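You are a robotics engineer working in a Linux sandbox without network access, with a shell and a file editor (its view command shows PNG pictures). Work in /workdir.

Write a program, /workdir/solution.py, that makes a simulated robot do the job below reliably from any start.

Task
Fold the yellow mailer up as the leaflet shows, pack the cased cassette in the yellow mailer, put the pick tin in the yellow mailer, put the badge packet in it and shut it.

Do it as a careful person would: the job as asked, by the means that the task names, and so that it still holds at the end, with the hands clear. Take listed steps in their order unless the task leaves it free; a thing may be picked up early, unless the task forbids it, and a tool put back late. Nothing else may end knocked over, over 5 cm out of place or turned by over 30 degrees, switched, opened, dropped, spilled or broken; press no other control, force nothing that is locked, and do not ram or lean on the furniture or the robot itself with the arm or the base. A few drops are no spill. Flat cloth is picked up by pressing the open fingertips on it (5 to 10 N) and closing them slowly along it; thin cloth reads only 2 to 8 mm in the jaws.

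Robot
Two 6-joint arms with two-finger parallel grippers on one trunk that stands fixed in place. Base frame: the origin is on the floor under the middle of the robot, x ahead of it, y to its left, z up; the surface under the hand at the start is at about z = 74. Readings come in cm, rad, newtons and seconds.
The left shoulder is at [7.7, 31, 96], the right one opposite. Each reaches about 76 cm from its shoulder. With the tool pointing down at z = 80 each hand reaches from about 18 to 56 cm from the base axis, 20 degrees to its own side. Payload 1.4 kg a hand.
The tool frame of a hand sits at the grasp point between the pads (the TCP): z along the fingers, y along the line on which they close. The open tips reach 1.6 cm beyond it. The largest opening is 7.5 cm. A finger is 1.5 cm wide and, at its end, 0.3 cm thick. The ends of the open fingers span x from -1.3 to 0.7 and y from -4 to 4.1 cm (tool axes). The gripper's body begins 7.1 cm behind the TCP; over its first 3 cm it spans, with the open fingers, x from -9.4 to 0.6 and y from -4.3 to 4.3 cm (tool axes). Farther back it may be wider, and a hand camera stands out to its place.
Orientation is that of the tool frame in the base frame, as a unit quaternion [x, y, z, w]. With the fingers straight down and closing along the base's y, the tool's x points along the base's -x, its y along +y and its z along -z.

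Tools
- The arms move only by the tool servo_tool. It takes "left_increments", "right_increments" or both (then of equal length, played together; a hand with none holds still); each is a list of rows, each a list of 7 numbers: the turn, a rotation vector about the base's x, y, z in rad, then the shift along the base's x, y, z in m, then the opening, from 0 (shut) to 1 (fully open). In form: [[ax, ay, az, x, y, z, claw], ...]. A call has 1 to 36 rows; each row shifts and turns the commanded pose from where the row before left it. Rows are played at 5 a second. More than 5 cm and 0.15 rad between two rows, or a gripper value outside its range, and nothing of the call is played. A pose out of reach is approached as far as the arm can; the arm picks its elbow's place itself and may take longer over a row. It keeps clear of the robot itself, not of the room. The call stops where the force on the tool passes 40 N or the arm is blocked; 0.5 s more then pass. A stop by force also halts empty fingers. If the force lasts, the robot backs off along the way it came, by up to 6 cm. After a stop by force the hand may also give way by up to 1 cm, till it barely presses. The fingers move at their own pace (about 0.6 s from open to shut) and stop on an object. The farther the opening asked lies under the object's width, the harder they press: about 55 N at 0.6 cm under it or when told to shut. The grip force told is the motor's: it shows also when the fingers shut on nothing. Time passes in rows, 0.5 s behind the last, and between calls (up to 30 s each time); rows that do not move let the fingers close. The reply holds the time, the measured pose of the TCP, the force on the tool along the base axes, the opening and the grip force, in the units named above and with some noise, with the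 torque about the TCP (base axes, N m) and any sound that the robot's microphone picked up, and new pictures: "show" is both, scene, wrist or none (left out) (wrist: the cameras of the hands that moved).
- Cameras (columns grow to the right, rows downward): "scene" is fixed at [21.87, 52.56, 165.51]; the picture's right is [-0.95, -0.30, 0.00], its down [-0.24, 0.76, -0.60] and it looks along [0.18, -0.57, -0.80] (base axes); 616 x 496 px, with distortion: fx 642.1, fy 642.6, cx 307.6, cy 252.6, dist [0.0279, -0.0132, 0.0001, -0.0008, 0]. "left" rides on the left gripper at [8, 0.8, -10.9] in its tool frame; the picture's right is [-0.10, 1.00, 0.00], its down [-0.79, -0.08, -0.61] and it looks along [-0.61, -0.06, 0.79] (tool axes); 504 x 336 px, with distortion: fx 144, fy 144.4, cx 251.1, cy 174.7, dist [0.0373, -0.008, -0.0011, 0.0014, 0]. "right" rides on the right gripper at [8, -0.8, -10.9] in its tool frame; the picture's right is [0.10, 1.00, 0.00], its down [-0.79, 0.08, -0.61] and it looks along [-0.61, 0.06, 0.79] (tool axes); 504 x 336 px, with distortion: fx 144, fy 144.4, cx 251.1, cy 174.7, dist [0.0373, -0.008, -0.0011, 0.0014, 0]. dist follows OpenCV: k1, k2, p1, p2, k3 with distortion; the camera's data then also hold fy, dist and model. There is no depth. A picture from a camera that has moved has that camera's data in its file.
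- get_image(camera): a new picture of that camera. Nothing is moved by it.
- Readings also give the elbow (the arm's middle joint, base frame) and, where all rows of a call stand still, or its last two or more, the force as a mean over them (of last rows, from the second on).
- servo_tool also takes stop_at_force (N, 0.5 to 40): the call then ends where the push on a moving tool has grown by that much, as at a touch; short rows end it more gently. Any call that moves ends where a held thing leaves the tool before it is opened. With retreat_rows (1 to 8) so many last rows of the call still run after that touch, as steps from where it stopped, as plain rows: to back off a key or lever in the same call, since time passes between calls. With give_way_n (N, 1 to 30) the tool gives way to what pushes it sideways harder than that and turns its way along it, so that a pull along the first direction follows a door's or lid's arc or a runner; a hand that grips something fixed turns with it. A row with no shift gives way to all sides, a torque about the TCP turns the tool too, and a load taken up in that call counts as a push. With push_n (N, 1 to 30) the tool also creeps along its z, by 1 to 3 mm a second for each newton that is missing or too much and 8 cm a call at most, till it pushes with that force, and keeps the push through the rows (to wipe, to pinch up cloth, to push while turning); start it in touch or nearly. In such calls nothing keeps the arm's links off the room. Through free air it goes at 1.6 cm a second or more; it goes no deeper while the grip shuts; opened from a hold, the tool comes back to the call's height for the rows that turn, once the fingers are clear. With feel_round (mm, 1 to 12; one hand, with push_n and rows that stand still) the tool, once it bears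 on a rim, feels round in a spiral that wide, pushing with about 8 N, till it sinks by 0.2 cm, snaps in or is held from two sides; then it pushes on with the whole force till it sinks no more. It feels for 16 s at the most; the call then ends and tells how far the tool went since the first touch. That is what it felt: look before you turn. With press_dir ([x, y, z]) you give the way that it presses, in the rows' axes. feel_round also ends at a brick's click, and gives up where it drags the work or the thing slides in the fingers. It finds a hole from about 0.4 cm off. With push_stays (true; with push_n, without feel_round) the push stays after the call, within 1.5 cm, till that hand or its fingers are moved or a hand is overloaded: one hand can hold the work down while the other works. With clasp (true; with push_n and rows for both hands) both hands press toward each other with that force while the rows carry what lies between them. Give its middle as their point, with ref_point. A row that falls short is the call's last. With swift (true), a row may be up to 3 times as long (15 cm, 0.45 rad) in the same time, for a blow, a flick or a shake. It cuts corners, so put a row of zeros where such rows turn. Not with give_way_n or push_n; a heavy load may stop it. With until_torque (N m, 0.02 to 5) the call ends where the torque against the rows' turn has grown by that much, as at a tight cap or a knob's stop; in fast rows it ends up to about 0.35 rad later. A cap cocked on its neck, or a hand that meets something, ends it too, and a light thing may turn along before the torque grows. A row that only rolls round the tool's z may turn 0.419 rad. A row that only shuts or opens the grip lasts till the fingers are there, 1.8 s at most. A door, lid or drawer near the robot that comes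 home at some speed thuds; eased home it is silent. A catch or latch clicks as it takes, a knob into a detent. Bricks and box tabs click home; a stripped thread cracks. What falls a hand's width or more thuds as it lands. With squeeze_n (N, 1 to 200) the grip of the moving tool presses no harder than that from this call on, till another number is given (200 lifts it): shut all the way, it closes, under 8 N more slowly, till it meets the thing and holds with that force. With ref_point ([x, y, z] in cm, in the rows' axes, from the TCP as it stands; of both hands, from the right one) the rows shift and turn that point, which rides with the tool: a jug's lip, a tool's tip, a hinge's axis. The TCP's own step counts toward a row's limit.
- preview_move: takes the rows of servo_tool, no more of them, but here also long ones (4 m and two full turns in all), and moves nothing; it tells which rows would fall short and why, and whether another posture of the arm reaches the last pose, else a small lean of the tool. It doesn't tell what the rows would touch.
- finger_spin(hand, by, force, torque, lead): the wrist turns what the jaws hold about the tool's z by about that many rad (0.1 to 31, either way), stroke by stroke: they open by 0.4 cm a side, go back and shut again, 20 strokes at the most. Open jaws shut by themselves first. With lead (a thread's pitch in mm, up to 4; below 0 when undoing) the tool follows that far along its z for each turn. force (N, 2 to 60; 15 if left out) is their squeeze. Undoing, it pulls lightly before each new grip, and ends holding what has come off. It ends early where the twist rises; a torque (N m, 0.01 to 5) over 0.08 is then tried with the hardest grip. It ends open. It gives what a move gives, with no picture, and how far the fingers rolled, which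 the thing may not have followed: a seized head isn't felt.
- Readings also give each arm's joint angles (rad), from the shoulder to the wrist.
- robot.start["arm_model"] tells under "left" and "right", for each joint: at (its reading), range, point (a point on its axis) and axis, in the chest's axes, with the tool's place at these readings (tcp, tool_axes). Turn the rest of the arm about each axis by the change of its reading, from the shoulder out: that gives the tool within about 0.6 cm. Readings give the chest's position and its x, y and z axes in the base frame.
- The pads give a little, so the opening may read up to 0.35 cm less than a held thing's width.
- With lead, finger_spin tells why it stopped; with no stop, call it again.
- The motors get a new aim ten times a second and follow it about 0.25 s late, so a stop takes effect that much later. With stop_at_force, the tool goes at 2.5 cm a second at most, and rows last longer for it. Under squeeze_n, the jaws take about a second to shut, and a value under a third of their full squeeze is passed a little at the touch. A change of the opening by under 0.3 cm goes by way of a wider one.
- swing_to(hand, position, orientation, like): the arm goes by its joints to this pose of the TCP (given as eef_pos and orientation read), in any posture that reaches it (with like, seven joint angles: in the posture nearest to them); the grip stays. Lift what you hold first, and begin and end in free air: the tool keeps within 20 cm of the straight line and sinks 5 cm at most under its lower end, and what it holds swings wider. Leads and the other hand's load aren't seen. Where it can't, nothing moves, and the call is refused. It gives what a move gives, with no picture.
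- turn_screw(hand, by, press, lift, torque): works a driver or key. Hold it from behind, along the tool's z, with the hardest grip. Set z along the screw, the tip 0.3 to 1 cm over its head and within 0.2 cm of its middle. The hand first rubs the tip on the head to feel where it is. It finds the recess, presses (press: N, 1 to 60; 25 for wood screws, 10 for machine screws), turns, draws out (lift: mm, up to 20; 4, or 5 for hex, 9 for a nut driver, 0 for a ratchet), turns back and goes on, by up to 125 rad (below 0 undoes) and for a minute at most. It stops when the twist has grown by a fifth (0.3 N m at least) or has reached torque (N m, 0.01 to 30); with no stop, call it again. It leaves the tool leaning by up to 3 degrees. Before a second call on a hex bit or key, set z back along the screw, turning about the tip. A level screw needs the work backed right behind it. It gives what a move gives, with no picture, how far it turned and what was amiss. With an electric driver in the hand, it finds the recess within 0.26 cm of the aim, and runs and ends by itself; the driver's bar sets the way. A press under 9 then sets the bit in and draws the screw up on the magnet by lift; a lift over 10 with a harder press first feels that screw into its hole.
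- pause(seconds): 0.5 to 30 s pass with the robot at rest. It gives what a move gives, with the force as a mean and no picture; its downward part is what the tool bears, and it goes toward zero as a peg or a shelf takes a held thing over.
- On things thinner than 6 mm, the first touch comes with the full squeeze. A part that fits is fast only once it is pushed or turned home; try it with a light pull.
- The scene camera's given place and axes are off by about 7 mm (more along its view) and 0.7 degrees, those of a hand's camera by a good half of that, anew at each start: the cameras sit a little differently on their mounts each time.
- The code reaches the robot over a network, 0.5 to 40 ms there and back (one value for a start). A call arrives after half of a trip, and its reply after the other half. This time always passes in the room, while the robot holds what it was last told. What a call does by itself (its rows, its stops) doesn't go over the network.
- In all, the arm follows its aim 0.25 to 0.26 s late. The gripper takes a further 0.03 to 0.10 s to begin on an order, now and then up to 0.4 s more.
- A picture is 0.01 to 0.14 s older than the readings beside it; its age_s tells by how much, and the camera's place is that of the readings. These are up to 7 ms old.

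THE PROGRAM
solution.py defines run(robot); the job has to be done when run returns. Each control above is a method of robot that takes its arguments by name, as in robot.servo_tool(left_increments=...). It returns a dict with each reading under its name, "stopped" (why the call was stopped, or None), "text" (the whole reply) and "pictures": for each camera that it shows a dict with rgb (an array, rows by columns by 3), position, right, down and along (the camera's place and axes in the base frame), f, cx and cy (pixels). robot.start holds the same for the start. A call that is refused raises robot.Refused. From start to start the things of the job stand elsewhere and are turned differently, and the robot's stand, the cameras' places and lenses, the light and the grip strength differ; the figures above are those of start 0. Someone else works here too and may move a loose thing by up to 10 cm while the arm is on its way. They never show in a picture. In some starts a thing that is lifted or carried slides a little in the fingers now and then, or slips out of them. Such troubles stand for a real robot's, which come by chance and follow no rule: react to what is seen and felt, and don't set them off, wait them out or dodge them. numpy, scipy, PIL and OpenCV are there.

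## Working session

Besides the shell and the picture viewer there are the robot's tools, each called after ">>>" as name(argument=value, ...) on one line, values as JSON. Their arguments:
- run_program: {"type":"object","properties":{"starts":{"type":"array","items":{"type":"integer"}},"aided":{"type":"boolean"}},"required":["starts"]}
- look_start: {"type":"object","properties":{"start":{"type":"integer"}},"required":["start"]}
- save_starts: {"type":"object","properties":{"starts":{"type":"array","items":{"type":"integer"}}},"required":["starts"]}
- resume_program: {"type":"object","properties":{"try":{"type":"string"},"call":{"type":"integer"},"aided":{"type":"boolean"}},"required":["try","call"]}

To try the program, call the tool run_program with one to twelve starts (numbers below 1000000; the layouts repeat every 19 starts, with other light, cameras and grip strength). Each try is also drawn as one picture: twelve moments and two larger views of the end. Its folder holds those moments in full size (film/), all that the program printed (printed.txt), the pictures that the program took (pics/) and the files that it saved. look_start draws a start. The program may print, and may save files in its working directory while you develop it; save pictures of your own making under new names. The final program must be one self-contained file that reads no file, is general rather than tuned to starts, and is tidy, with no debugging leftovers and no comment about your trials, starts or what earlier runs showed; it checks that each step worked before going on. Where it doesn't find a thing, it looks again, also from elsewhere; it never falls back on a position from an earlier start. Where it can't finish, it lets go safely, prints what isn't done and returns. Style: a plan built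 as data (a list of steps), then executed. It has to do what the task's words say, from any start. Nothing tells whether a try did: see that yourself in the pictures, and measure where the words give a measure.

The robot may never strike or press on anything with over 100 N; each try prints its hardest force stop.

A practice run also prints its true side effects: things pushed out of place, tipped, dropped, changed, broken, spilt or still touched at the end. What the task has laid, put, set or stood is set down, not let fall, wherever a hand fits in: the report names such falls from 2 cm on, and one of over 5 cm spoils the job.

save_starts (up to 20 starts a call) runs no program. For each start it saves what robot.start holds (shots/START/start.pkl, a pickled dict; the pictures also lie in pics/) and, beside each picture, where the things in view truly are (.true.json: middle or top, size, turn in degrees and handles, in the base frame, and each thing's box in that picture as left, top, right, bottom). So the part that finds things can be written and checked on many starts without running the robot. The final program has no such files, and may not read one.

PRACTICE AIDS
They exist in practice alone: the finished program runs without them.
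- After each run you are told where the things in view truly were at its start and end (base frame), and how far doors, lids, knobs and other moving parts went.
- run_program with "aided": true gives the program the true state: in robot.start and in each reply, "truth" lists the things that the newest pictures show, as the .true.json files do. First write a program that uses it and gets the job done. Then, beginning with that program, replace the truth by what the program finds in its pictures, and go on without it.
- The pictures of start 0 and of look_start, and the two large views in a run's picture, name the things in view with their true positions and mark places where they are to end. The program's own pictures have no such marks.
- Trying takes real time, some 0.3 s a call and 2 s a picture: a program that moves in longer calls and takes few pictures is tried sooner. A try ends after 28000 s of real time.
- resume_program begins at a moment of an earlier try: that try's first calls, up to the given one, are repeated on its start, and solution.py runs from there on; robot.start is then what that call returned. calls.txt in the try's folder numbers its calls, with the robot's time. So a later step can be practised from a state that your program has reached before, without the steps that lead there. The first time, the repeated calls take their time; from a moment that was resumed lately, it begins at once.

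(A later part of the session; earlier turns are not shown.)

```bash
cd /workdir && cat dev/f_job.py dev/g_items.py dev/i_plan.py
```

```text
# ---------------------------------------------------------------- the job at hand

WORLD = np.eye(4)


def put(point, rotation, aside=0.0, depth=1.6):
    """The pose of a tool so turned whose fingertip, this far aside of its middle, is at the point."""
    return frame(np.asarray(point) - rotation @ [0.05, aside, depth], rotation)


def leaning(x, y, z, lean=0):
    """In the mailer's frame: fingertips at a point, with the hand's back and its lean toward the lid."""
    return put((x, y, z), attitude(90, lean, 90))


def raised(pose, height):
    return frame((0, 0, height)) @ pose


def backed(pose, distance):
    return pose @ frame((0, 0, -distance))


def squared(x, y):
    """The mailer's pose at a place on the table, with its lid away from the robot."""
    return frame((x, y, TABLE), turn(Z, -90))


class Job:
    """The robot and what it knows. Paths are lists of (tool pose, opening), by default in the mailer's frame."""

    def __init__(self, robot):
        self.robot = robot
        self.hands = Hands(robot)
        self.mailer = Mailer(self.hands)
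        self.items = {item.name: item for item in things_to_pack()}
        self.room = None
        self.middle = -4.0
        self.unsure = {}

    @property
    def folds(self):
        return self.mailer.folds

    def views(self, *cameras):
        return [self.mailer.view(camera, self.robot.get_image(camera=camera)["pictures"][camera])
                for camera in cameras or ("scene", *SIDES)]

    def expect(self, name, angle, low, high):
        """Notes that a fold is about to change, so that the next look measures it."""
        self.folds[name], self.unsure[name] = angle, (low, high)

    def look(self, doubt=1.0):
        views = self.views()
        if not self.mailer.track(views, doubt, self.unsure):
            raise Trouble("the mailer does not look as expected")
        self.unsure = {}
        return views

    def move(self, paths, base=None, **options):
        base = self.mailer.pose if base is None else base
        paths = {side: [(base @ pose, opening) for pose, opening in path] for side, path in paths.items()}
        self.hands.move(paths, **options)

    def go(self, side, *path, **options):
        self.move({side: path}, **options)

    def aim(self, side):
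        return invert(self.mailer.pose) @ self.hands.aim[side]

    def grip(self, side, opening, **options):
        self.go(side, (self.aim(side), opening), **options)

    def rise(self, side, height=12):
        """Takes a hand straight up to at least this height over the table."""
        now = self.aim(side)
        if now[2, 3] < height - 1:
            self.go(side, (raised(now, height - now[2, 3]), self.hands.opening[side]))

    def pinch(self, side, low, high, **options):
        """Shuts the fingers and makes sure that they hold something of about this thickness."""
        self.grip(side, 0, rest=2, **options)
        self.check_hold(side, low, high)

    def check_hold(self, side, low, high):
        if not low < self.hands.width(side) < high:
            raise Trouble(f"the {side} fingers read {self.hands.width(side):.1f} cm")

    def reaches(self, side, *poses):
        return self.hands.reaches(side, *[self.mailer.pose @ pose for pose in poses])

    def easiest(self, side, choices, poses_for):
        """The first choice whose poses are all in reach."""
        for choice in choices:
            if self.reaches(side, *poses_for(choice)):
                return choice
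        raise Trouble(f"the work is out of the {side} hand's reach")

    def towards(self, place, share=1.0):
        """The motion, in the mailer's frame, that takes the mailer this share of the way to a place."""
        return invert(self.mailer.pose) @ blend(self.mailer.pose, place, share)

    def hold_down(self, side, x, y, lean=0, opening=3, depth=2.4):
        """Presses the fingertips on card that lies on the table, leaning the hand as far as its reach needs."""
        def hand(z, lean, aside):
            return put((x, y, z), attitude(90, lean, 90 + SIDES[side] * aside))

        choices = product(range(lean, 50, 5), (0, 35))
        choice = self.easiest(side, choices, lambda choice: [hand(z, *choice) for z in (12, -depth)])
        self.go(side, (hand(12, *choice), opening), (hand(1.5, *choice), opening))
        self.go(side, (hand(CARD - depth, *choice), opening), step=0.7)

    def miss(self, side, pose):
        """The shift, in the mailer's frame, from where the tool is to a pose."""
        return pose[:3, 3] - carry(invert(self.mailer.pose), self.hands.pose(side)[:3, 3])

    def drag(self, paths, extra=6, limit=7.0):
        """Slides pressed fingertips along paths, leading each hand by as much as friction holds it back."""
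        leads = dict.fromkeys(paths, np.zeros(3))
        last = len(next(iter(paths.values()))) - 1
        for index in [*range(last), *[last] * extra]:
            self.move({side: [(frame(leads[side]) @ path[index], self.hands.opening[side])] for side, path in paths.items()},
                      step=1.0)
            misses = {side: self.miss(side, path[index]) * (1, 1, 0) for side, path in paths.items()}
            leads = {side: np.clip(leads[side] + 0.7 * misses[side], -limit, limit) for side in paths}
            if index == last and np.abs(list(misses.values())).max() < 0.5:
                break
        self.move({side: [(path[-1], self.hands.opening[side])] for side, path in paths.items()})

    def stand_by(self, *sides):
        """Takes hands up and out to the sides, from where their cameras see the work."""
        paths = {}
        for side in sides or SIDES:
            now, opening = self.hands.aim[side], self.hands.opening[side]
            home = put((34, self.middle - SIDES[side] * 21, TABLE + 17), attitude(0, 20, 0))
            rise = max(0, TABLE + 13 - now[2, 3])
            ways = [frame(now[:3, 3] + rise * Z, blend(now, home, share)[:3, :3]) for share in (0, 0.25, 0.5, 1)]
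            paths[side] = [(next((way for way in ways if self.hands.reaches(side, way)), home), opening), (home, 4)]
        self.move(paths, WORLD, squeeze_n=200)


# ---------------------------------------------------------------- steps: looking round and making room

def survey(job):
    """Looks at the blank from several sides, which also calibrates the arms, then finds the rest."""
    mailer = job.mailer
    views = job.views()
    mailer.search(views, 25, 180)
    middle = np.clip(mailer.pose[1, 3], -12, 2)
    for x, aside, height, yaw, lean, toward in [(38, 12, 15, 0, 10, 0), (42, 17, 14, 0, 55, 90), (32, 15, 15, 70, 10, 0),
                                                (45, 12, 16, 0, 50, 0), (38, 29, 22, 0, 20, 0)]:
        job.move({side: [(put((x, middle - sign * aside, TABLE + height), attitude(sign * yaw, lean, sign * toward)), JAWS)]
                  for side, sign in SIDES.items()}, WORLD, rest=2)
        views += job.views()
    mailer.search(views[::2], 12, 40)
    if not mailer.track(views, 3, {}):
        raise Trouble("the flat mailer is not to be seen")
    for item in job.items.values():
        if item.search(views[:3] + views[-6:]) < 0.45:
            find(job, item)
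    job.room = Room(views, mailer, job.items.values())
    job.middle = min(range(-12, 5), key=lambda y: crowding(job, y))


def find(job, item):
    """Looks for an item from more and more places."""
    sign = SIDES[item.side]
    for x, y in [(None, None), (36, 24), (46, 14), (30, 10), (44, 36), (30, 38)]:
        if x:
            job.go(item.side, (put((x, -sign * y, TABLE + 22), attitude(0, 25, 0)), JAWS), base=WORLD, rest=2)
        if item.search(job.views("scene", item.side)) > 0.55:
            return
    raise Trouble(f"the {item.name} is not to be seen")


def flat_place(job, y):
    """Where the blank is to lie for folding: on the table's edge at most, and short of what stands behind."""
    return squared(min(max(35, job.room.near + 6), job.room.far(y) - 32), y)


def barred(job, item, middle):
    """A test for the points that the blank or a working hand will sweep over, if the work is done at this y."""
    flat = flat_place(job, middle)
    places = [blend(job.mailer.pose, flat, share) for share in np.linspace(0, 1, 6)] + [squared(41, middle)]
    places = [invert(place) for place in places]

    def test(points):
        x, y, _ = carry(invert(flat), points).T
        if item.size[2] > 3:
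            hands = (abs(x) < 31) & (abs(y) < 20)
        else:
            hands = (abs(x) < 27) & (abs(y - 8) < 11)
        return hands.any() or any(job.mailer.covers(carry(place, points)).any() for place in places)
    return test


def in_the_way(job, item, middle, margin):
    return barred(job, item, middle)(item.footprint(item.pose, margin, margin))


def crowding(job, middle):
    """How much trouble it is to do the folding at this y."""
    moves = sum(in_the_way(job, item, middle, 1) * item.size[0] ** 2 for item in job.items.values())
    return moves + abs(middle - job.mailer.pose[1, 3]) + abs(middle + 4) / 2


def make_room(job):
    for item in sorted(job.items.values(), key=lambda item: -abs(item.pose[1, 3] - job.middle)):
        if in_the_way(job, item, job.middle, 0.5) or not can_pack(job, item, item.pose):
            move_aside(job, item, barred(job, item, job.middle))


def has_room(job):
    return not any(in_the_way(job, item, job.middle, 0) for item in job.items.values())


def square_up(job):
    """Slides the blank to its place under the fingertips of both hands. It slips, so they go farther than it has to."""
    job.look(2)
    if is_square(job):
        return
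    place = flat_place(job, job.middle)
    ends = np.array([[-12, 0, 0], [12, 0, 0]])
    shares = np.linspace(0, min(1.6, 12 / abs(carry(job.towards(place), ends) - ends).max()), 8)

    def path_for(x, y, lean):
        rotation = job.towards(place)[:3, :3] @ attitude(90, lean, 90 + np.sign(x) * 30)
        return [put(carry(job.towards(place, share), (x, y, 0)), rotation) for share in shares]

    spots = {}
    for side, sign in SIDES.items():
        choices = [(sign * x, y, lean) for lean in (0, 15, 30) for x, y in ((12, 0), (10, 6), (16, 0), (10, -5), (9, 12))]
        spots[side] = job.easiest(side, choices, lambda spot: [raised(pose, z) for pose in path_for(*spot) for z in (0, 12)])
    job.move({side: [(raised(path_for(*spots[side])[0], 12), 0)] for side in SIDES})
    job.look(2)
    job.move({side: [(raised(path_for(*spots[side])[0], 2), 0)] for side in SIDES})
    job.move({side: [(raised(path_for(*spots[side])[0], -1.2), 0)] for side in SIDES}, step=1.0)
    job.drag({side: [raised(pose, -1.2) for pose in path_for(*spots[side])[1:]] for side in SIDES})
    job.mailer.pose = job.mailer.pose @ job.towards(place, shares[-1] / 1.6)
    job.stand_by()
    job.look(3)


def is_square(job):
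    offset = gap(job.mailer.pose, flat_place(job, job.middle))
    return np.hypot(*offset[:2]) < 2.5 and abs(np.degrees(offset[5])) < 6


# ---------------------------------------------------------------- steps: picking and packing

Grasp = namedtuple("Grasp", "skew short lean flip")


def packing_grasps(item, skews=(0, 12, -12)):
    return [Grasp(*values) for values in product(skews, [0], (20, 26) if item.size[0] < 8 else (0, 10, 20), (0, 180))]


def all_grasps():
    return [Grasp(*values) for values in product((0, 12, -12, 24, -24), (0, 1.5), (0, 15, 30, -20, -30, 40, 48), (0, 180))]


def holding(item, grasp, skewed=False):
    """The tool's pose in an item's frame. A skewed grasp turns the item square as the fingers shut."""
    height = max(item.size[2] - 2.5, 0.3 + 0.65 * np.sin(np.radians(abs(grasp.lean))))
    tool = put((-grasp.short, 0, height - item.size[2] / 2), attitude(*np.array([grasp.skew * skewed, grasp.lean, grasp.skew * skewed])))
    return frame(rotation=turn(Z, grasp.flip)) @ tool


def can_take(job, item, pose, grasp):
    tool = pose @ holding(item, grasp, True)
    tips = carry(tool, list(product((-2, 0.7), (-4.3, 4.3), [1])))
    others = [other for other in job.items.values() if other is not item and not other.packed]
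    return not any(other.covers(tips, 0).any() for other in others) and job.hands.reaches(item.side, tool, raised(tool, 9))


def can_pack(job, item, pose, **limits):
    return any(can_take(job, item, pose, grasp) for grasp in packing_grasps(item, **limits))


def pick_up(job, item, grasps, suits=lambda grasp: True):
    """Lifts an item with the first grasp that will do, looking again just before; returns that grasp."""
    side, opening = item.side, min(JAWS, item.size[1] + 3.3)
    for _ in range(4):
        grasp = next((grasp for grasp in grasps if can_take(job, item, item.pose, grasp) and suits(grasp)), None)
        if grasp is None:
            raise Trouble(f"there is no way to move the {item.name}")
        before = item.pose
        tool = before @ holding(item, grasp, True)
        job.go(side, (raised(tool, 9), opening), (raised(tool, 9 if item.size[2] > 3 else 7), opening), base=WORLD, rest=2)
        match, item.pose = item.fit(job.views(side), before, Item.SLIDING)
        change = gap(before, item.pose)
        if match < 0.6:
            find(job, item)
        elif np.linalg.norm(change[:3]) < 2 and abs(change[5]) < 0.2:
            tool = item.pose @ holding(item, grasp, True)
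            job.go(side, (raised(tool, 4), opening), (tool, opening), base=WORLD, step=1.5)
            job.pinch(side, item.size[1] - 0.5, item.size[1] + 0.4, squeeze_n=25)
            job.go(side, (raised(tool, 4), 0), base=WORLD, step=1.5)
            return grasp
    raise Trouble(f"the {item.name} keeps moving")


def set_down(job, item, tool, above, base):
    """Lowers the held item till the tool is at this pose, lets go and backs out the same way."""
    side = item.side
    job.go(side, (above, 0), base=base, step=3)
    job.check_hold(side, item.size[1] - 0.5, item.size[1] + 0.4)
    job.go(side, (tool, 0), base=base, step=1.5, rest=2)
    opening = min(JAWS, job.hands.width(side) + 1.0)
    job.grip(side, opening, rest=2)
    job.go(side, (above, opening), base=base, step=1.5, squeeze_n=200)


def free_places(job, item, is_barred):
    """Places on the item's side of the table from which it can be packed, the nearest first."""
    others = [other for other in job.items.values() if other is not item and not other.packed]
    spots = product(np.arange(22, 62, 1.5), np.arange(6, 50, 1.5) * -SIDES[item.side])
    for x, y in sorted(spots, key=lambda xy: np.linalg.norm(xy - item.pose[:2, 3])):
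        for yaw in range(-80, 100, 20):
            place = frame((x, y, item.pose[2, 3]), turn(Z, yaw))
            fingers = item.footprint(place, 0.5, 2)
            if (job.room.is_free(fingers).all() and not any(other.covers(fingers, 0.5).any() for other in others)
                    and not is_barred(item.footprint(place, 1.2, 1.2)) and can_pack(job, item, place, skews=[0])):
                yield place
                yield place @ frame(rotation=turn(Z, 180))


def move_aside(job, item, is_barred):
    """Takes an item to the nearest free place that is not barred."""
    places = list(islice(free_places(job, item, is_barred), 300))

    def goal(grasp):
        start = raised(item.pose @ holding(item, grasp, True), 4)
        for place in places:
            tool = place @ holding(item, grasp)
            if job.hands.reaches(item.side, tool, *[blend(start, raised(tool, 4), share) for share in (1, 0.75, 0.5, 0.25)]):
                return place
        return None

    grasp = pick_up(job, item, all_grasps(), lambda grasp: goal(grasp) is not None)
    place = goal(grasp)
    if place is not None:
        item.pose = place
    tool = item.pose @ holding(item, grasp)
    set_down(job, item, tool, raised(tool, 4), WORLD)
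    job.stand_by(item.side)


def pack(job, name, x):
    """Puts an item in the box: a standing one along the back wall, a lying one on the floor."""
    item = job.items[name]
    side, standing, small = item.side, item.size[2] > 3, item.size[0] < 8
    job.stand_by()
    job.look()
    find(job, item)
    if not can_pack(job, item, item.pose):
        move_aside(job, item, lambda points: (abs(carry(invert(job.mailer.pose), points)[:, 0]) < 19).any())
    held = holding(item, pick_up(job, item, packing_grasps(item))._replace(flip=0))
    floor = CARD + item.size[2] / 2
    if standing:
        place = frame((x, 3.4, floor), turn(X, 6) @ turn(Z, 180))
    else:
        place = frame((x, -1.3, floor), turn(Z, 90 if small else 180))
    above = frame((0, -2.4 * standing, 10)) @ place @ held
    job.go(side, (raised(job.aim(side), 4), 0), (frame((SIDES[side] * 14, -1, 1)) @ above, 0), step=3)
    job.check_hold(side, item.size[1] - 0.5, item.size[1] + 0.4)
    set_down(job, item, place @ held, above, None)
    item.pose = job.mailer.pose @ place
    item.packed = item.shows(job.views(side)[0]) > 0.25
    job.stand_by(side)


def is_packed(job, name, x):
    return job.items[name].packed


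# ---------------------------------------------------------------- the plan

Step = namedtuple("Step", "title act check arguments tries", defaults=(None, (), 3))

PLAN = [
    Step("find the mailer and the things to pack", survey),
    Step("make room for folding", make_room, has_room),
    Step("square the blank up", square_up, is_square, tries=6),
    Step("fold the left back ear", fold_back_ear, back_ear_stands, ("left",), 4),
    Step("fold the right back ear", fold_back_ear, back_ear_stands, ("right",), 4),
    Step("crease the back wall", crease_back_wall, back_wall_stays, (18, 38.5)),
    Step("crease the front wall", crease_front_wall, front_wall_is_creased),
    Step("bend the back wall further", crease_back_wall, back_wall_stays, (33, 40)),
    Step("raise the back wall halfway", crease_back_wall, back_wall_stays, (44, 41)),
    Step("stand the front wall up", stand_front_wall, front_wall_stands),
    Step("fold the right front ear in", fold_front_ear, front_ear_stands, ("right",)),
    Step("fold the left front ear in", fold_front_ear, front_ear_stands, ("left",)),
    Step("roll the left wall in", roll_left_wall),
    Step("roll the right wall in", roll_right_wall),
    Step("set the box in the middle", place_box, box_is_placed),
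    Step("pack the cased cassette", pack, is_packed, ("cased cassette", 0)),
    Step("pack the pick tin", pack, is_packed, ("pick tin", 3.2)),
    Step("pack the badge packet", pack, is_packed, ("badge packet", -3.1)),
    Step("crease the tuck flap", crease_tuck, tuck_is_creased),
    Step("fold the lid's wings in", enter_wings, wings_are_in),
    Step("shut the lid", shut_lid, lid_is_shut),
]


def let_go(job):
    """Opens both hands a little, backs them off the work and takes them up."""
    hands = job.hands
    for side in SIDES:
        opening = min(JAWS, max(3, hands.width(side) + 1))
        now = hands.pose(side)
        job.go(side, (now, opening), base=WORLD, rest=2)
        if now[2, 3] < TABLE + 12 and hands.reaches(side, backed(now, 4)):
            job.go(side, (backed(now, 4), opening), base=WORLD, step=1.5)
    job.stand_by()


def carry_out(job, step):
    """Tries a step till its check passes; tells whether it did."""
    for _ in range(step.tries):
        try:
            step.act(job, *step.arguments)
            if step.check is None or step.check(job, *step.arguments):
                return True
            print(f"Not yet done: {step.title}.")
        except (Trouble, job.robot.Refused) as trouble:
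            print(f"Trouble ({step.title}): {trouble}.")
            try:
                let_go(job)
                if job.room:
                    job.look(3)
            except (Trouble, job.robot.Refused) as further:
                print(f"Trouble while letting go: {further}.")
    return False


def run(robot):
    job = Job(robot)
    for index, step in enumerate(PLAN):
        if not carry_out(job, step):
            print("Not done: " + "; ".join(rest.title for rest in PLAN[index:]) + ".")
            return
    print("The mailer is folded, packed and shut.")
```

```bash
cd /workdir && cat dev/h_fold.py
```

```text
# ---------------------------------------------------------------- steps: folding up the tray

def springs_back_to(angle):
    """Where a fold comes to rest after it has been bent this far."""
    return 0.55 * (angle - 11)


def fold_back_ear(job, side):
    """One hand holds the blank; a finger of the other works the ear's edge up, slips under it and lays it right over."""
    sign, helper, ear = SIDES[side], OTHER[side], f"{side} back ear"

    def finger(x, z, lean=62):
        return put((sign * x, 9.5, z), attitude(90, lean, 90 + sign * 90), -sign * 2.17), 3.75

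    def arc(radius, angle):
        x, _, z = spot("right back ear", {"right back ear": angle}, 9 + radius, 0)
        return finger(x, z, max(52, 62 - angle / 10))

    job.move({side: [finger(17, 12, 40)], helper: [(leaning(-sign * 8, 2, 12, 25), 4)]})
    job.hold_down(helper, -sign * 3.5, 9.5, lean=10, opening=4, depth=3.8)
    job.go(side, finger(16.5, 4))
    for _ in range(4):
        job.expect(ear, job.folds[ear], 0, 60)
        job.look()
        job.go(side, finger(16, 2), finger(15.8, -0.6), step=1)
        job.go(side, finger(12.6, -0.5), step=0.5)
        if job.folds[ear] > 9:
            break
        job.go(side, *[arc(3.6 + angle / 80, angle) for angle in range(10, 61, 10)], step=0.8)
        job.go(side, finger(16.5, 4), step=1.5)
    else:
        raise Trouble(f"the finger does not get under the {ear}")
    job.expect(ear, 90, 0, 120)
    job.go(side, *[arc(3.8, angle) for angle in (*range(10, 171, 16), 180, 190)], step=1.2)
    job.go(side, finger(6, 4, 52), finger(8, 8, 52), step=2)
    job.move({side: [finger(16, 13, 35)], helper: [(raised(job.aim(helper), 12), 4)]})
    job.look()


def back_ear_stands(job, side):
    return job.folds[f"{side} back ear"] > 72


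def hold_flap(job):
    job.hold_down("left", -16.5, -2, lean=25, opening=JAWS)


def take_back_ear(job):
    """Pinches the right back ear, the handle for the back wall; returns the tool's pose and its lean."""
    def at(lean):
        return put(spot("right back ear", job.folds, 12.5, 10.9, CARD / 2), attitude(90, lean, 90), depth=0.9)

    job.rise("right")
    lean = job.easiest("right", range(0, 40, 5), lambda lean: [at(lean), raised(at(lean), 7)])
    job.go("right", (raised(at(lean), 7), 3), rest=1)
    job.look()
    job.go("right", (raised(at(lean), 4), 3), (at(lean), 3), step=1.5)
    job.pinch("right", 0.1, 0.6)
    if job.folds["base"] < 5:
        return at(lean), lean
    wall = job.folds["back wall"]
    angles = np.linspace(wall - job.folds["base"], wall + 3, 5)
    job.go("right", *[(with_back_wall(job, at(lean), angle), 0) for angle in angles], step=1.5)
    job.folds["base"] = 0
    hold_flap(job)
    leave_back_ear(job)
    return take_back_ear(job)


def leave_back_ear(job):
    job.grip("right", 3, rest=1)
    job.go("right", (raised(backed(job.aim("right"), 4), 3), 3), step=2)


def with_back_wall(job, tool, angle):
    """Where a tool that holds the back wall gets to as that is turned to an angle."""
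    return placement("back wall", {"back wall": angle}) @ invert(placement("back wall", job.folds)) @ tool


def crease_back_wall(job, rest, forward):
    """Bends the back wall up so that it stays at an angle, and takes the mailer forward meanwhile."""
    tool, lean = take_back_ear(job)
    job.rise("left")
    start = job.folds["back wall"]
    top = min(11 + (rest + 6) / 0.55, start + 62 - lean)
    end = springs_back_to(top)
    x = min(max(forward + max(0, job.middle) / 2, job.room.near + 10.5), job.room.far(job.middle) - 32 + 0.27 * end)
    place = squared(x, job.middle)
    job.expect("back wall", start, 0, 70)
    angles = np.linspace(start, top, 9)[1:]
    job.go("right", *[(job.towards(place, (angle - start) / (top - start)) @ with_back_wall(job, tool, angle), 0)
                      for angle in angles], step=1.5, rest=10)
    job.go("right", *[(job.towards(place) @ with_back_wall(job, tool, angle), 0)
                      for angle in np.linspace(top, end + 2, 5)[1:]], step=1.5)
    job.mailer.pose, job.folds["back wall"] = place, end
    if end < 40:
        hold_flap(job)
    leave_back_ear(job)
    job.look(1.5)


def back_wall_stays(job, rest, forward):
    return job.folds["back wall"] > rest - 4


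def crease_front_wall(job):
    """The left hand holds the front wall down while the right tips the rest of the blank up."""
    def thumb(z, x=-7):
        return put((x, -7.6, z), attitude(0, 20, 0)), 0

    def tipped(angle):
        return about(np.array([0, -5.9, CARD / 2]), X, angle) @ tool, 0

    tool, _ = take_back_ear(job)
    job.rise("left")
    job.go("left", thumb(12, -10), thumb(8), thumb(1.5))
    job.go("left", thumb(-1.8), step=0.7)
    top = job.easiest("right", range(72, 40, -4), lambda angle: [tipped(angle)[0]])
    job.expect("front wall", 22, 0, 50)
    job.go("right", *[tipped(angle) for angle in np.linspace(0, top, 9)[1:]], step=1.5, rest=10)
    job.go("right", *[tipped(angle) for angle in np.linspace(top, 24, 6)[1:]], step=2)
    job.go("left", thumb(3), thumb(12, -12))
    job.go("right", *[tipped(angle) for angle in (16, 8, 0)], step=2, rest=2)
    job.look(1.5)
    hold_flap(job)
    leave_back_ear(job)


def front_wall_is_creased(job):
    return job.folds["front wall"] > 15


def stand_front_wall(job):
    """The left hand pinches the front wall's edge and bends it far over, so that it springs back to upright."""
    def hand(angle, tilt, opening, along=5.5, inward=CARD / 2, slant=45, outer=False, sink=0.0):
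        axes = np.c_[np.cross(Z, heading(90 - slant)), Z, heading(90 - slant)]
        rotation = placement("front wall", {"front wall": tilt})[:3, :3] @ axes
        point = spot("front wall", {"front wall": angle}, -5, -5.9 - along, inward) - sink * Z
        return put(point, rotation, -opening / 2 * outer), opening

    def under():
        start = job.folds["front wall"]
        return hand(start, max(55, start), 4, 5.8, -0.9, outer=True)[0]

    job.move({"right": [(leaning(14, 0, 14, 20), 3)], "left": [(put((-12, -10, 13), attitude(45, 20, 45)), 4)]})
    job.go("left", (backed(under(), 5), 4), step=3, rest=1)
    job.look()
    start = job.folds["front wall"]
    job.expect("front wall", start, 0, 120)
    job.go("left", (backed(under(), 4), 4), (under(), 4), step=1)
    first = max(60, start)
    job.go("left", hand(max(40, start), max(58, start), 2.5, inward=0, outer=True), hand(first, first, 0, sink=0.8),
           step=0.7, rest=2)
    job.check_hold("left", 0.1, 0.6)
    place = squared(max(35, job.room.near + 6), job.middle)
    job.go("left", *[(job.towards(place, min(1, (angle - first) / (115 - first))) @ hand(angle, angle, 0, sink=0.2 + angle / 150)[0], 0)
                     for angle in np.linspace(first, 126, 8)[1:]], step=1.5)
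    job.mailer.pose, job.folds["front wall"] = place, 122
    job.expect("front wall", 122, 90, 140)
    job.look(1.5)
    job.hold_down("right", 4.6, 3, lean=10, opening=1.5, depth=3.6)
    job.expect("front wall", 86, 30, 120)
    job.go("left", hand(140, 120, 2.4, 6.2, 0, outer=True), hand(152, 108, 3.3, 6.4, 0, 40, True),
           hand(166, 96, 3.8, 6.4, 0, 38, True), step=1)
    job.go("left", hand(180, 94, 3.8, 6.6, 0, 38, True), step=0.7)
    job.robot.pause(seconds=30)
    off = hand(80, 90, 3.8, 6.2, -0.7, 38, True)[0]
    job.go("left", *[hand(angle, 90, 3.8, 6.2, 0, 38, True) for angle in range(165, 89, -15)], (off, 3.8),
           (backed(off, 5), 3.8), step=1.5)
    for side in SIDES:
        job.expect(f"{side} front ear", -10, -30, 20)
    job.stand_by("left")
    job.look()


def front_wall_stands(job):
    return job.folds["front wall"] > 74


def fold_front_ear(job, side):
    """One hand holds the blank; the other pinches the ear from above and turns it right round."""
    sign, ear = SIDES[side], f"{side} front ear"

    def hand(angle, turned=None):
        rotation = placement(ear, {**job.folds, ear: turned or angle})[:3, :3] @ np.c_[-sign * X, sign * Z, Y]
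        return put(spot(ear, {**job.folds, ear: angle}, sign * 12.9, -10.7, CARD / 2), rotation)

    job.hold_down(OTHER[side], -sign * 16.5, 0, opening=JAWS, depth=2.0)
    job.rise(side)
    first = max(28, job.folds[ear])
    job.go(side, (backed(hand(job.folds[ear], first), 7), 4), rest=1)
    job.look()
    start = job.folds[ear]
    job.expect(ear, 90, -20, 130)
    job.go(side, (backed(hand(start, first), 5), 4), (hand(start, first), 4), step=1.5)
    job.go(side, (hand(first), 0), step=0.7, rest=2)
    job.check_hold(side, 0.1, 0.6)
    job.go(side, *[(hand(angle), 0) for angle in np.linspace(first, 168, 13)[1:]], step=1, rest=15)
    job.go(side, *[(hand(angle), 0) for angle in range(150, 89, -12)], step=1.5)
    job.grip(side, 3, rest=1)
    job.go(side, (backed(hand(90), 8), 3), step=2)
    job.look()


def front_ear_stands(job, side):
    return 75 < job.folds[f"{side} front ear"] < 110


def hold_back_wall_up(job):
    if job.folds["base"] < 5:
        hold_flap(job)
    tool, _ = take_back_ear(job)
    job.go("right", *[(with_back_wall(job, tool, angle), 0) for angle in np.linspace(job.folds["back wall"], 95, 7)[1:]],
           step=1.5, rest=5)
    job.expect("back wall", 92, 76, 104)
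    job.go("left", (leaning(-20, -2, 8, 25), JAWS))
    job.look()


def take_side_wall(job, side, y=2.5, z=4.0, lean=45):
    """Pinches a finished side wall; returns the tool's pose."""
    x = SIDES[side] * 8.95
    job.go(side, (leaning(x, -3, 12, lean), 3.2), (leaning(x, y, z, lean), 3.2), step=2)
    job.pinch(side, 0.6, 1.4)
    return leaning(x, y, z, lean)


def wall_hand(side, x, z, lean, opening):
    """A hand at a side wall with the inner face of its outer finger at a point, leant toward the box."""
    sign = SIDES[side]
    return put((sign * x, 0.5, z), turn(Y, sign * lean) @ attitude(90, 30, 90), sign * opening / 2), opening


def curl_side_wall(job, side):
    """While the other hand holds the box, a finger gets under the long flap, stands it up and rolls it inward."""
    sign, helper = SIDES[side], OTHER[side]
    held = job.aim(helper)
    if side == "left":
        held = about(np.array([0, 5.9, CARD / 2]), X, -4) @ held

    def under(outer, bend, along):
        folds = {"right outer wall": outer, "right wall top": bend, "right inner wall": bend}
        return wall_hand(side, *spot("right inner wall", folds, 17.32 + along, 0)[::2], 55, 0)

    def over(angle, radius, lean, opening, ahead=0.0):
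        x, _, z = np.array([9.32, 0, 7.46]) + turn(Y, -angle) @ [-ahead, 0, radius]
        return wall_hand(side, x, z, lean, opening)

    rolled = about(np.array([-sign * 9.32, 0, 0]), Y, -sign * 9) @ held
    job.move({helper: [(rolled, 0)], side: [wall_hand(side, 28, 8, 50, 0)]}, step=2)
    job.go(side, wall_hand(side, 26.5, 1.5, 55, 0), wall_hand(side, 21.5, 1.5, 55, 0), step=1.5)
    job.move({helper: [(held, 0)], side: [under(25, 4, 3.2)]}, step=1)
    job.go(side, *[under(angle, angle / 8, 2.8) for angle in (40, 55, 70, 85)], step=1.5)
    job.folds.update({f"{side} wall top": 6, f"{side} inner wall": 5})
    job.expect(f"{side} outer wall", 84, 0, 100)
    job.look()
    if job.folds[f"{side} outer wall"] < 65:
        raise Trouble(f"the {side} wall did not come up")
    job.go(side, over(10, 3.4, 55, 3), over(20, 3.5, 52, 5.5), over(45, 3.8, 42, 6.2, 0.4), step=1.2)
    job.go(side, over(70, 4.1, 28, 6.4, 0.5), over(95, 4.5, 14, 6.4, 0.5), over(120, 5.0, 0, 5.8, 0.4),
           over(138, 5.8, -10, 5.6, 0.3), step=1)
    job.folds.update({f"{side} outer wall": 90, f"{side} wall top": 99, f"{side} inner wall": 36})


def seat_side_wall(job, side):
    """Squeezes the inner wall against the outer, then presses the wall down till its tabs are home."""
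    def squeezing(opening):
        x, _, z = np.array([9.5, 0, 7.6]) + turn(Y, -15) @ [-opening, 0, -4.9]
        return wall_hand(side, x, z, -15, opening)

    job.go(side, squeezing(4.6), squeezing(1.6), step=0.5)
    job.grip(side, 0, rest=3)
    job.go(side, wall_hand(side, 8.9, 3, 0, 0), step=0.5)
    job.check_hold(side, 0.6, 1.4)
    job.grip(side, 0, squeeze_n=5, rest=3)
    for depth in (1.5, 2.5, 3.5):
        job.go(side, wall_hand(side, 8.9, -depth, 0, 0), step=0.5)
        if job.hands.force(side)[2] > 20:
            break
    job.go(side, (wall_hand(side, 8.9, 2, 0, 0)[0], 1.2), (wall_hand(side, 8.9, 3, 0, 0)[0], 2.5), step=1, squeeze_n=200)
    for part in ("outer wall", "wall top", "inner wall", "front ear", "back ear"):
        job.folds[f"{side} {part}"] = 90
        job.mailer.locked.add(f"{side} {part}")


def roll_left_wall(job):
    hold_back_wall_up(job)
    curl_side_wall(job, "left")
    seat_side_wall(job, "left")
    job.look(1.5)


def roll_right_wall(job):
    job.go("left", (leaning(-8.95, 2.5, 4.2, 52), 3), step=1.5)
    job.pinch("left", 0.6, 1.4)
    job.grip("right", 3, rest=1)
    job.go("right", (raised(job.aim("right"), 5), 3), (leaning(22, 0, 14, 25), 0))
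    job.look()
    curl_side_wall(job, "right")
    job.grip("left", 3, rest=1)
    job.stand_by("left")
    job.look()
    seat_side_wall(job, "right")
    job.go("right", (leaning(8.95, -2, 11, 30), 3), step=2)
    job.stand_by()
    job.look(2)


def move_box(job, x, y):
    tool = take_side_wall(job, "left", z=3.5)
    job.go("left", (job.towards(squared(x, y)) @ tool, 0), step=1.5, rest=2)
    job.mailer.pose = squared(x, y)


def leave_side_wall(job, side):
    job.grip(side, 3.2, rest=1)
    job.go(side, (leaning(SIDES[side] * 8.95, -3, 12, 45), 3.2), step=2)
    job.stand_by(side)


def place_box(job):
    job.middle = -3
    move_box(job, 40, job.middle)
    leave_side_wall(job, "left")
    job.look(1.5)


def box_is_placed(job):
    offset = gap(job.mailer.pose, squared(40, job.middle))
    return np.hypot(*offset[:2]) < 2.5 and abs(np.degrees(offset[5])) < 6


# ---------------------------------------------------------------- steps: shutting the lid

def crease_tuck(job):
    """The left hand holds the box while the right pinches the tuck flap and bends it forward."""
    def hand(lid, tuck, opening, tilt=None):
        folds = {**job.folds, "lid": lid, "tuck": tuck}
        axes = np.c_[np.cross(Z, -heading(55)), Z, -heading(55)]
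        rotation = placement("tuck", {**folds, "tuck": tilt or tuck})[:3, :3] @ axes
        return put(spot("tuck", folds, 4, 28.95, CARD / 2), rotation), opening

    move_box(job, 41.5, -1)
    job.look()
    lid, tuck = job.folds["lid"], job.folds["tuck"]
    job.expect("tuck", 46, 0, 70)
    job.go("right", (backed(hand(lid, tuck, 5, tuck + 15)[0], 5.5), 5))
    job.go("right", hand(lid, tuck, 5, tuck + 12), step=1.5)
    job.go("right", hand(3, tuck + 6, 0), rest=2)
    job.check_hold("right", 0.1, 0.6)
    job.go("right", *[hand(3 - angle / 8.4, angle, 0) for angle in np.linspace(tuck + 6, 92, 7)[1:]], step=1.5)
    job.go("right", *[hand((48 - angle) / 6, angle, 0) for angle in (80, 65, 48)], step=1.5)
    job.go("right", hand(0, 48, 4), (backed(hand(0, 48, 4)[0], 5), 4), step=2)
    job.go("right", (leaning(20, -3, 22, 30), 4))
    leave_side_wall(job, "left")
    job.look()


def tuck_is_creased(job):
    return job.folds["tuck"] > 35


def enter_wings(job):
    """Both hands pinch the lid's wings, fold them in and lower the lid till they are well inside the walls."""
    def hand(side, wing, lid, tilt=None, hinge=None):
        sign, name = SIDES[side], f"{side} lid wing"
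        fingers = -heading(90 - sign * 48)
        axes = np.c_[np.cross(sign * Z, fingers), sign * Z, fingers]
        rotation = placement(name, {**job.folds, "lid": hinge or lid, name: tilt or wing})[:3, :3] @ axes
        return put(spot(name, {**job.folds, "lid": lid, name: wing}, sign * 12.68, 20.2, CARD / 2), rotation)

    def both(opening, *states, back=0, **options):
        job.move({side: [(backed(hand(side, *state), back), opening) for state in states] for side in SIDES}, **options)

    lid = job.folds["lid"]
    both(5, (0, lid, 18), back=5, rest=1)
    job.look()
    both(5, (0, lid, 14), step=1.5)
    both(0, (8, lid), rest=2)
    for side in SIDES:
        job.check_hold(side, 0.1, 0.6)
        job.expect(f"{side} lid wing", 88, 40, 100)
    both(0, *[(wing, lid) for wing in (15, 30, 45, 60, 75, 86, 92)], step=1.5)
    job.look()
    hinge = min(job.easiest(side, range(30, 0, -4), lambda angle: [backed(hand(side, 92, 50, None, angle), back) for back in (0, 3.5)])
                for side in SIDES)
    both(0, *[(92, angle) for angle in np.linspace(lid, hinge, 5)[1:]], step=0.7)
    both(0, (92, hinge), squeeze_n=8, rest=3)
    both(0, *[(92, angle, None, hinge) for angle in np.linspace(hinge, 50, 5)[1:]], step=0.5)
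    job.robot.pause(seconds=15)
    job.expect("lid", 42, 10, 70)
    both(2.5, (90, 50, None, hinge), rest=1)
    both(2.5, (90, 50, None, hinge), back=3.5, step=1.5, squeeze_n=200)
    job.move({side: [(frame((sign * 5, 0, 2)) @ job.aim(side) @ frame(rotation=turn(Y, 15)), 2.5)]
              for side, sign in SIDES.items()})
    job.stand_by()
    job.expect("tuck", 45, 20, 80)
    job.look()


def wings_are_in(job):
    return job.folds["lid"] > 33


def shut_lid(job):
    """The left hand backs the box. The right one forks the tuck flap, steers it behind the front wall and presses."""
    def prop(x, y, z):
        return put((x, y, z), attitude(0, 54, 0)), 5.5

    bias = np.zeros(3)

    def fork(y, z, lean, opening=JAWS, finger=1, step=0.6):
        rotation = turn(X, lean) @ turn(Y, 20) @ attitude(180)
        tip = np.array([0.7, finger * opening / 2, 1.6])
        job.go("right", (frame((0, y, z) + bias - rotation @ tip, rotation), opening), step=step)
        reached = carry(invert(job.mailer.pose) @ job.hands.pose("right"), tip)
        bias[1:] = np.clip(bias + 0.7 * ((0, y, z) - reached), -2.5, 2.5)[1:]

    job.go("left", prop(-15, 9, 11), prop(-13, 11.2, 6), prop(3, 11.2, 5))
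    job.go("left", prop(3, 9.2, 5), step=0.7)
    fork(-6, 21, 15, step=4)
    job.look(1.5)
    fork(-6, 15.8, 15, step=1)
    for y, z in ((-6.1, 14), (-5.5, 12.3), (-4.3, 11.2), (-4.1, 10.8)):
        fork(y, z, 18)
    for y, z, lean, opening in ((-4.1, 10.4, 22, 5.6), (-4.2, 9.4, 27, 5.3), (-4.4, 8.4, 32, 5.2)):
        fork(y, z, lean, opening)
    bias[1] = 0
    for y, z, lean, opening in ((-0.3, 10.5, 20, 6), (-0.4, 10, 5, JAWS), (-0.6, 8.5, 0, JAWS), (-0.6, 6.8, 0, JAWS)):
        fork(y, z, lean, opening, finger=-1)
    job.expect("lid", 95, 10, 100)
    job.expect("tuck", 84, 30, 100)
    job.go("right", (raised(job.aim("right"), 10), JAWS), step=1)
    job.go("left", prop(3, 11.2, 5), prop(-14, 11.2, 7))
    job.stand_by()
    job.look(1.5)


def lid_is_shut(job):
    return job.folds["lid"] + job.folds["back wall"] > 172
```

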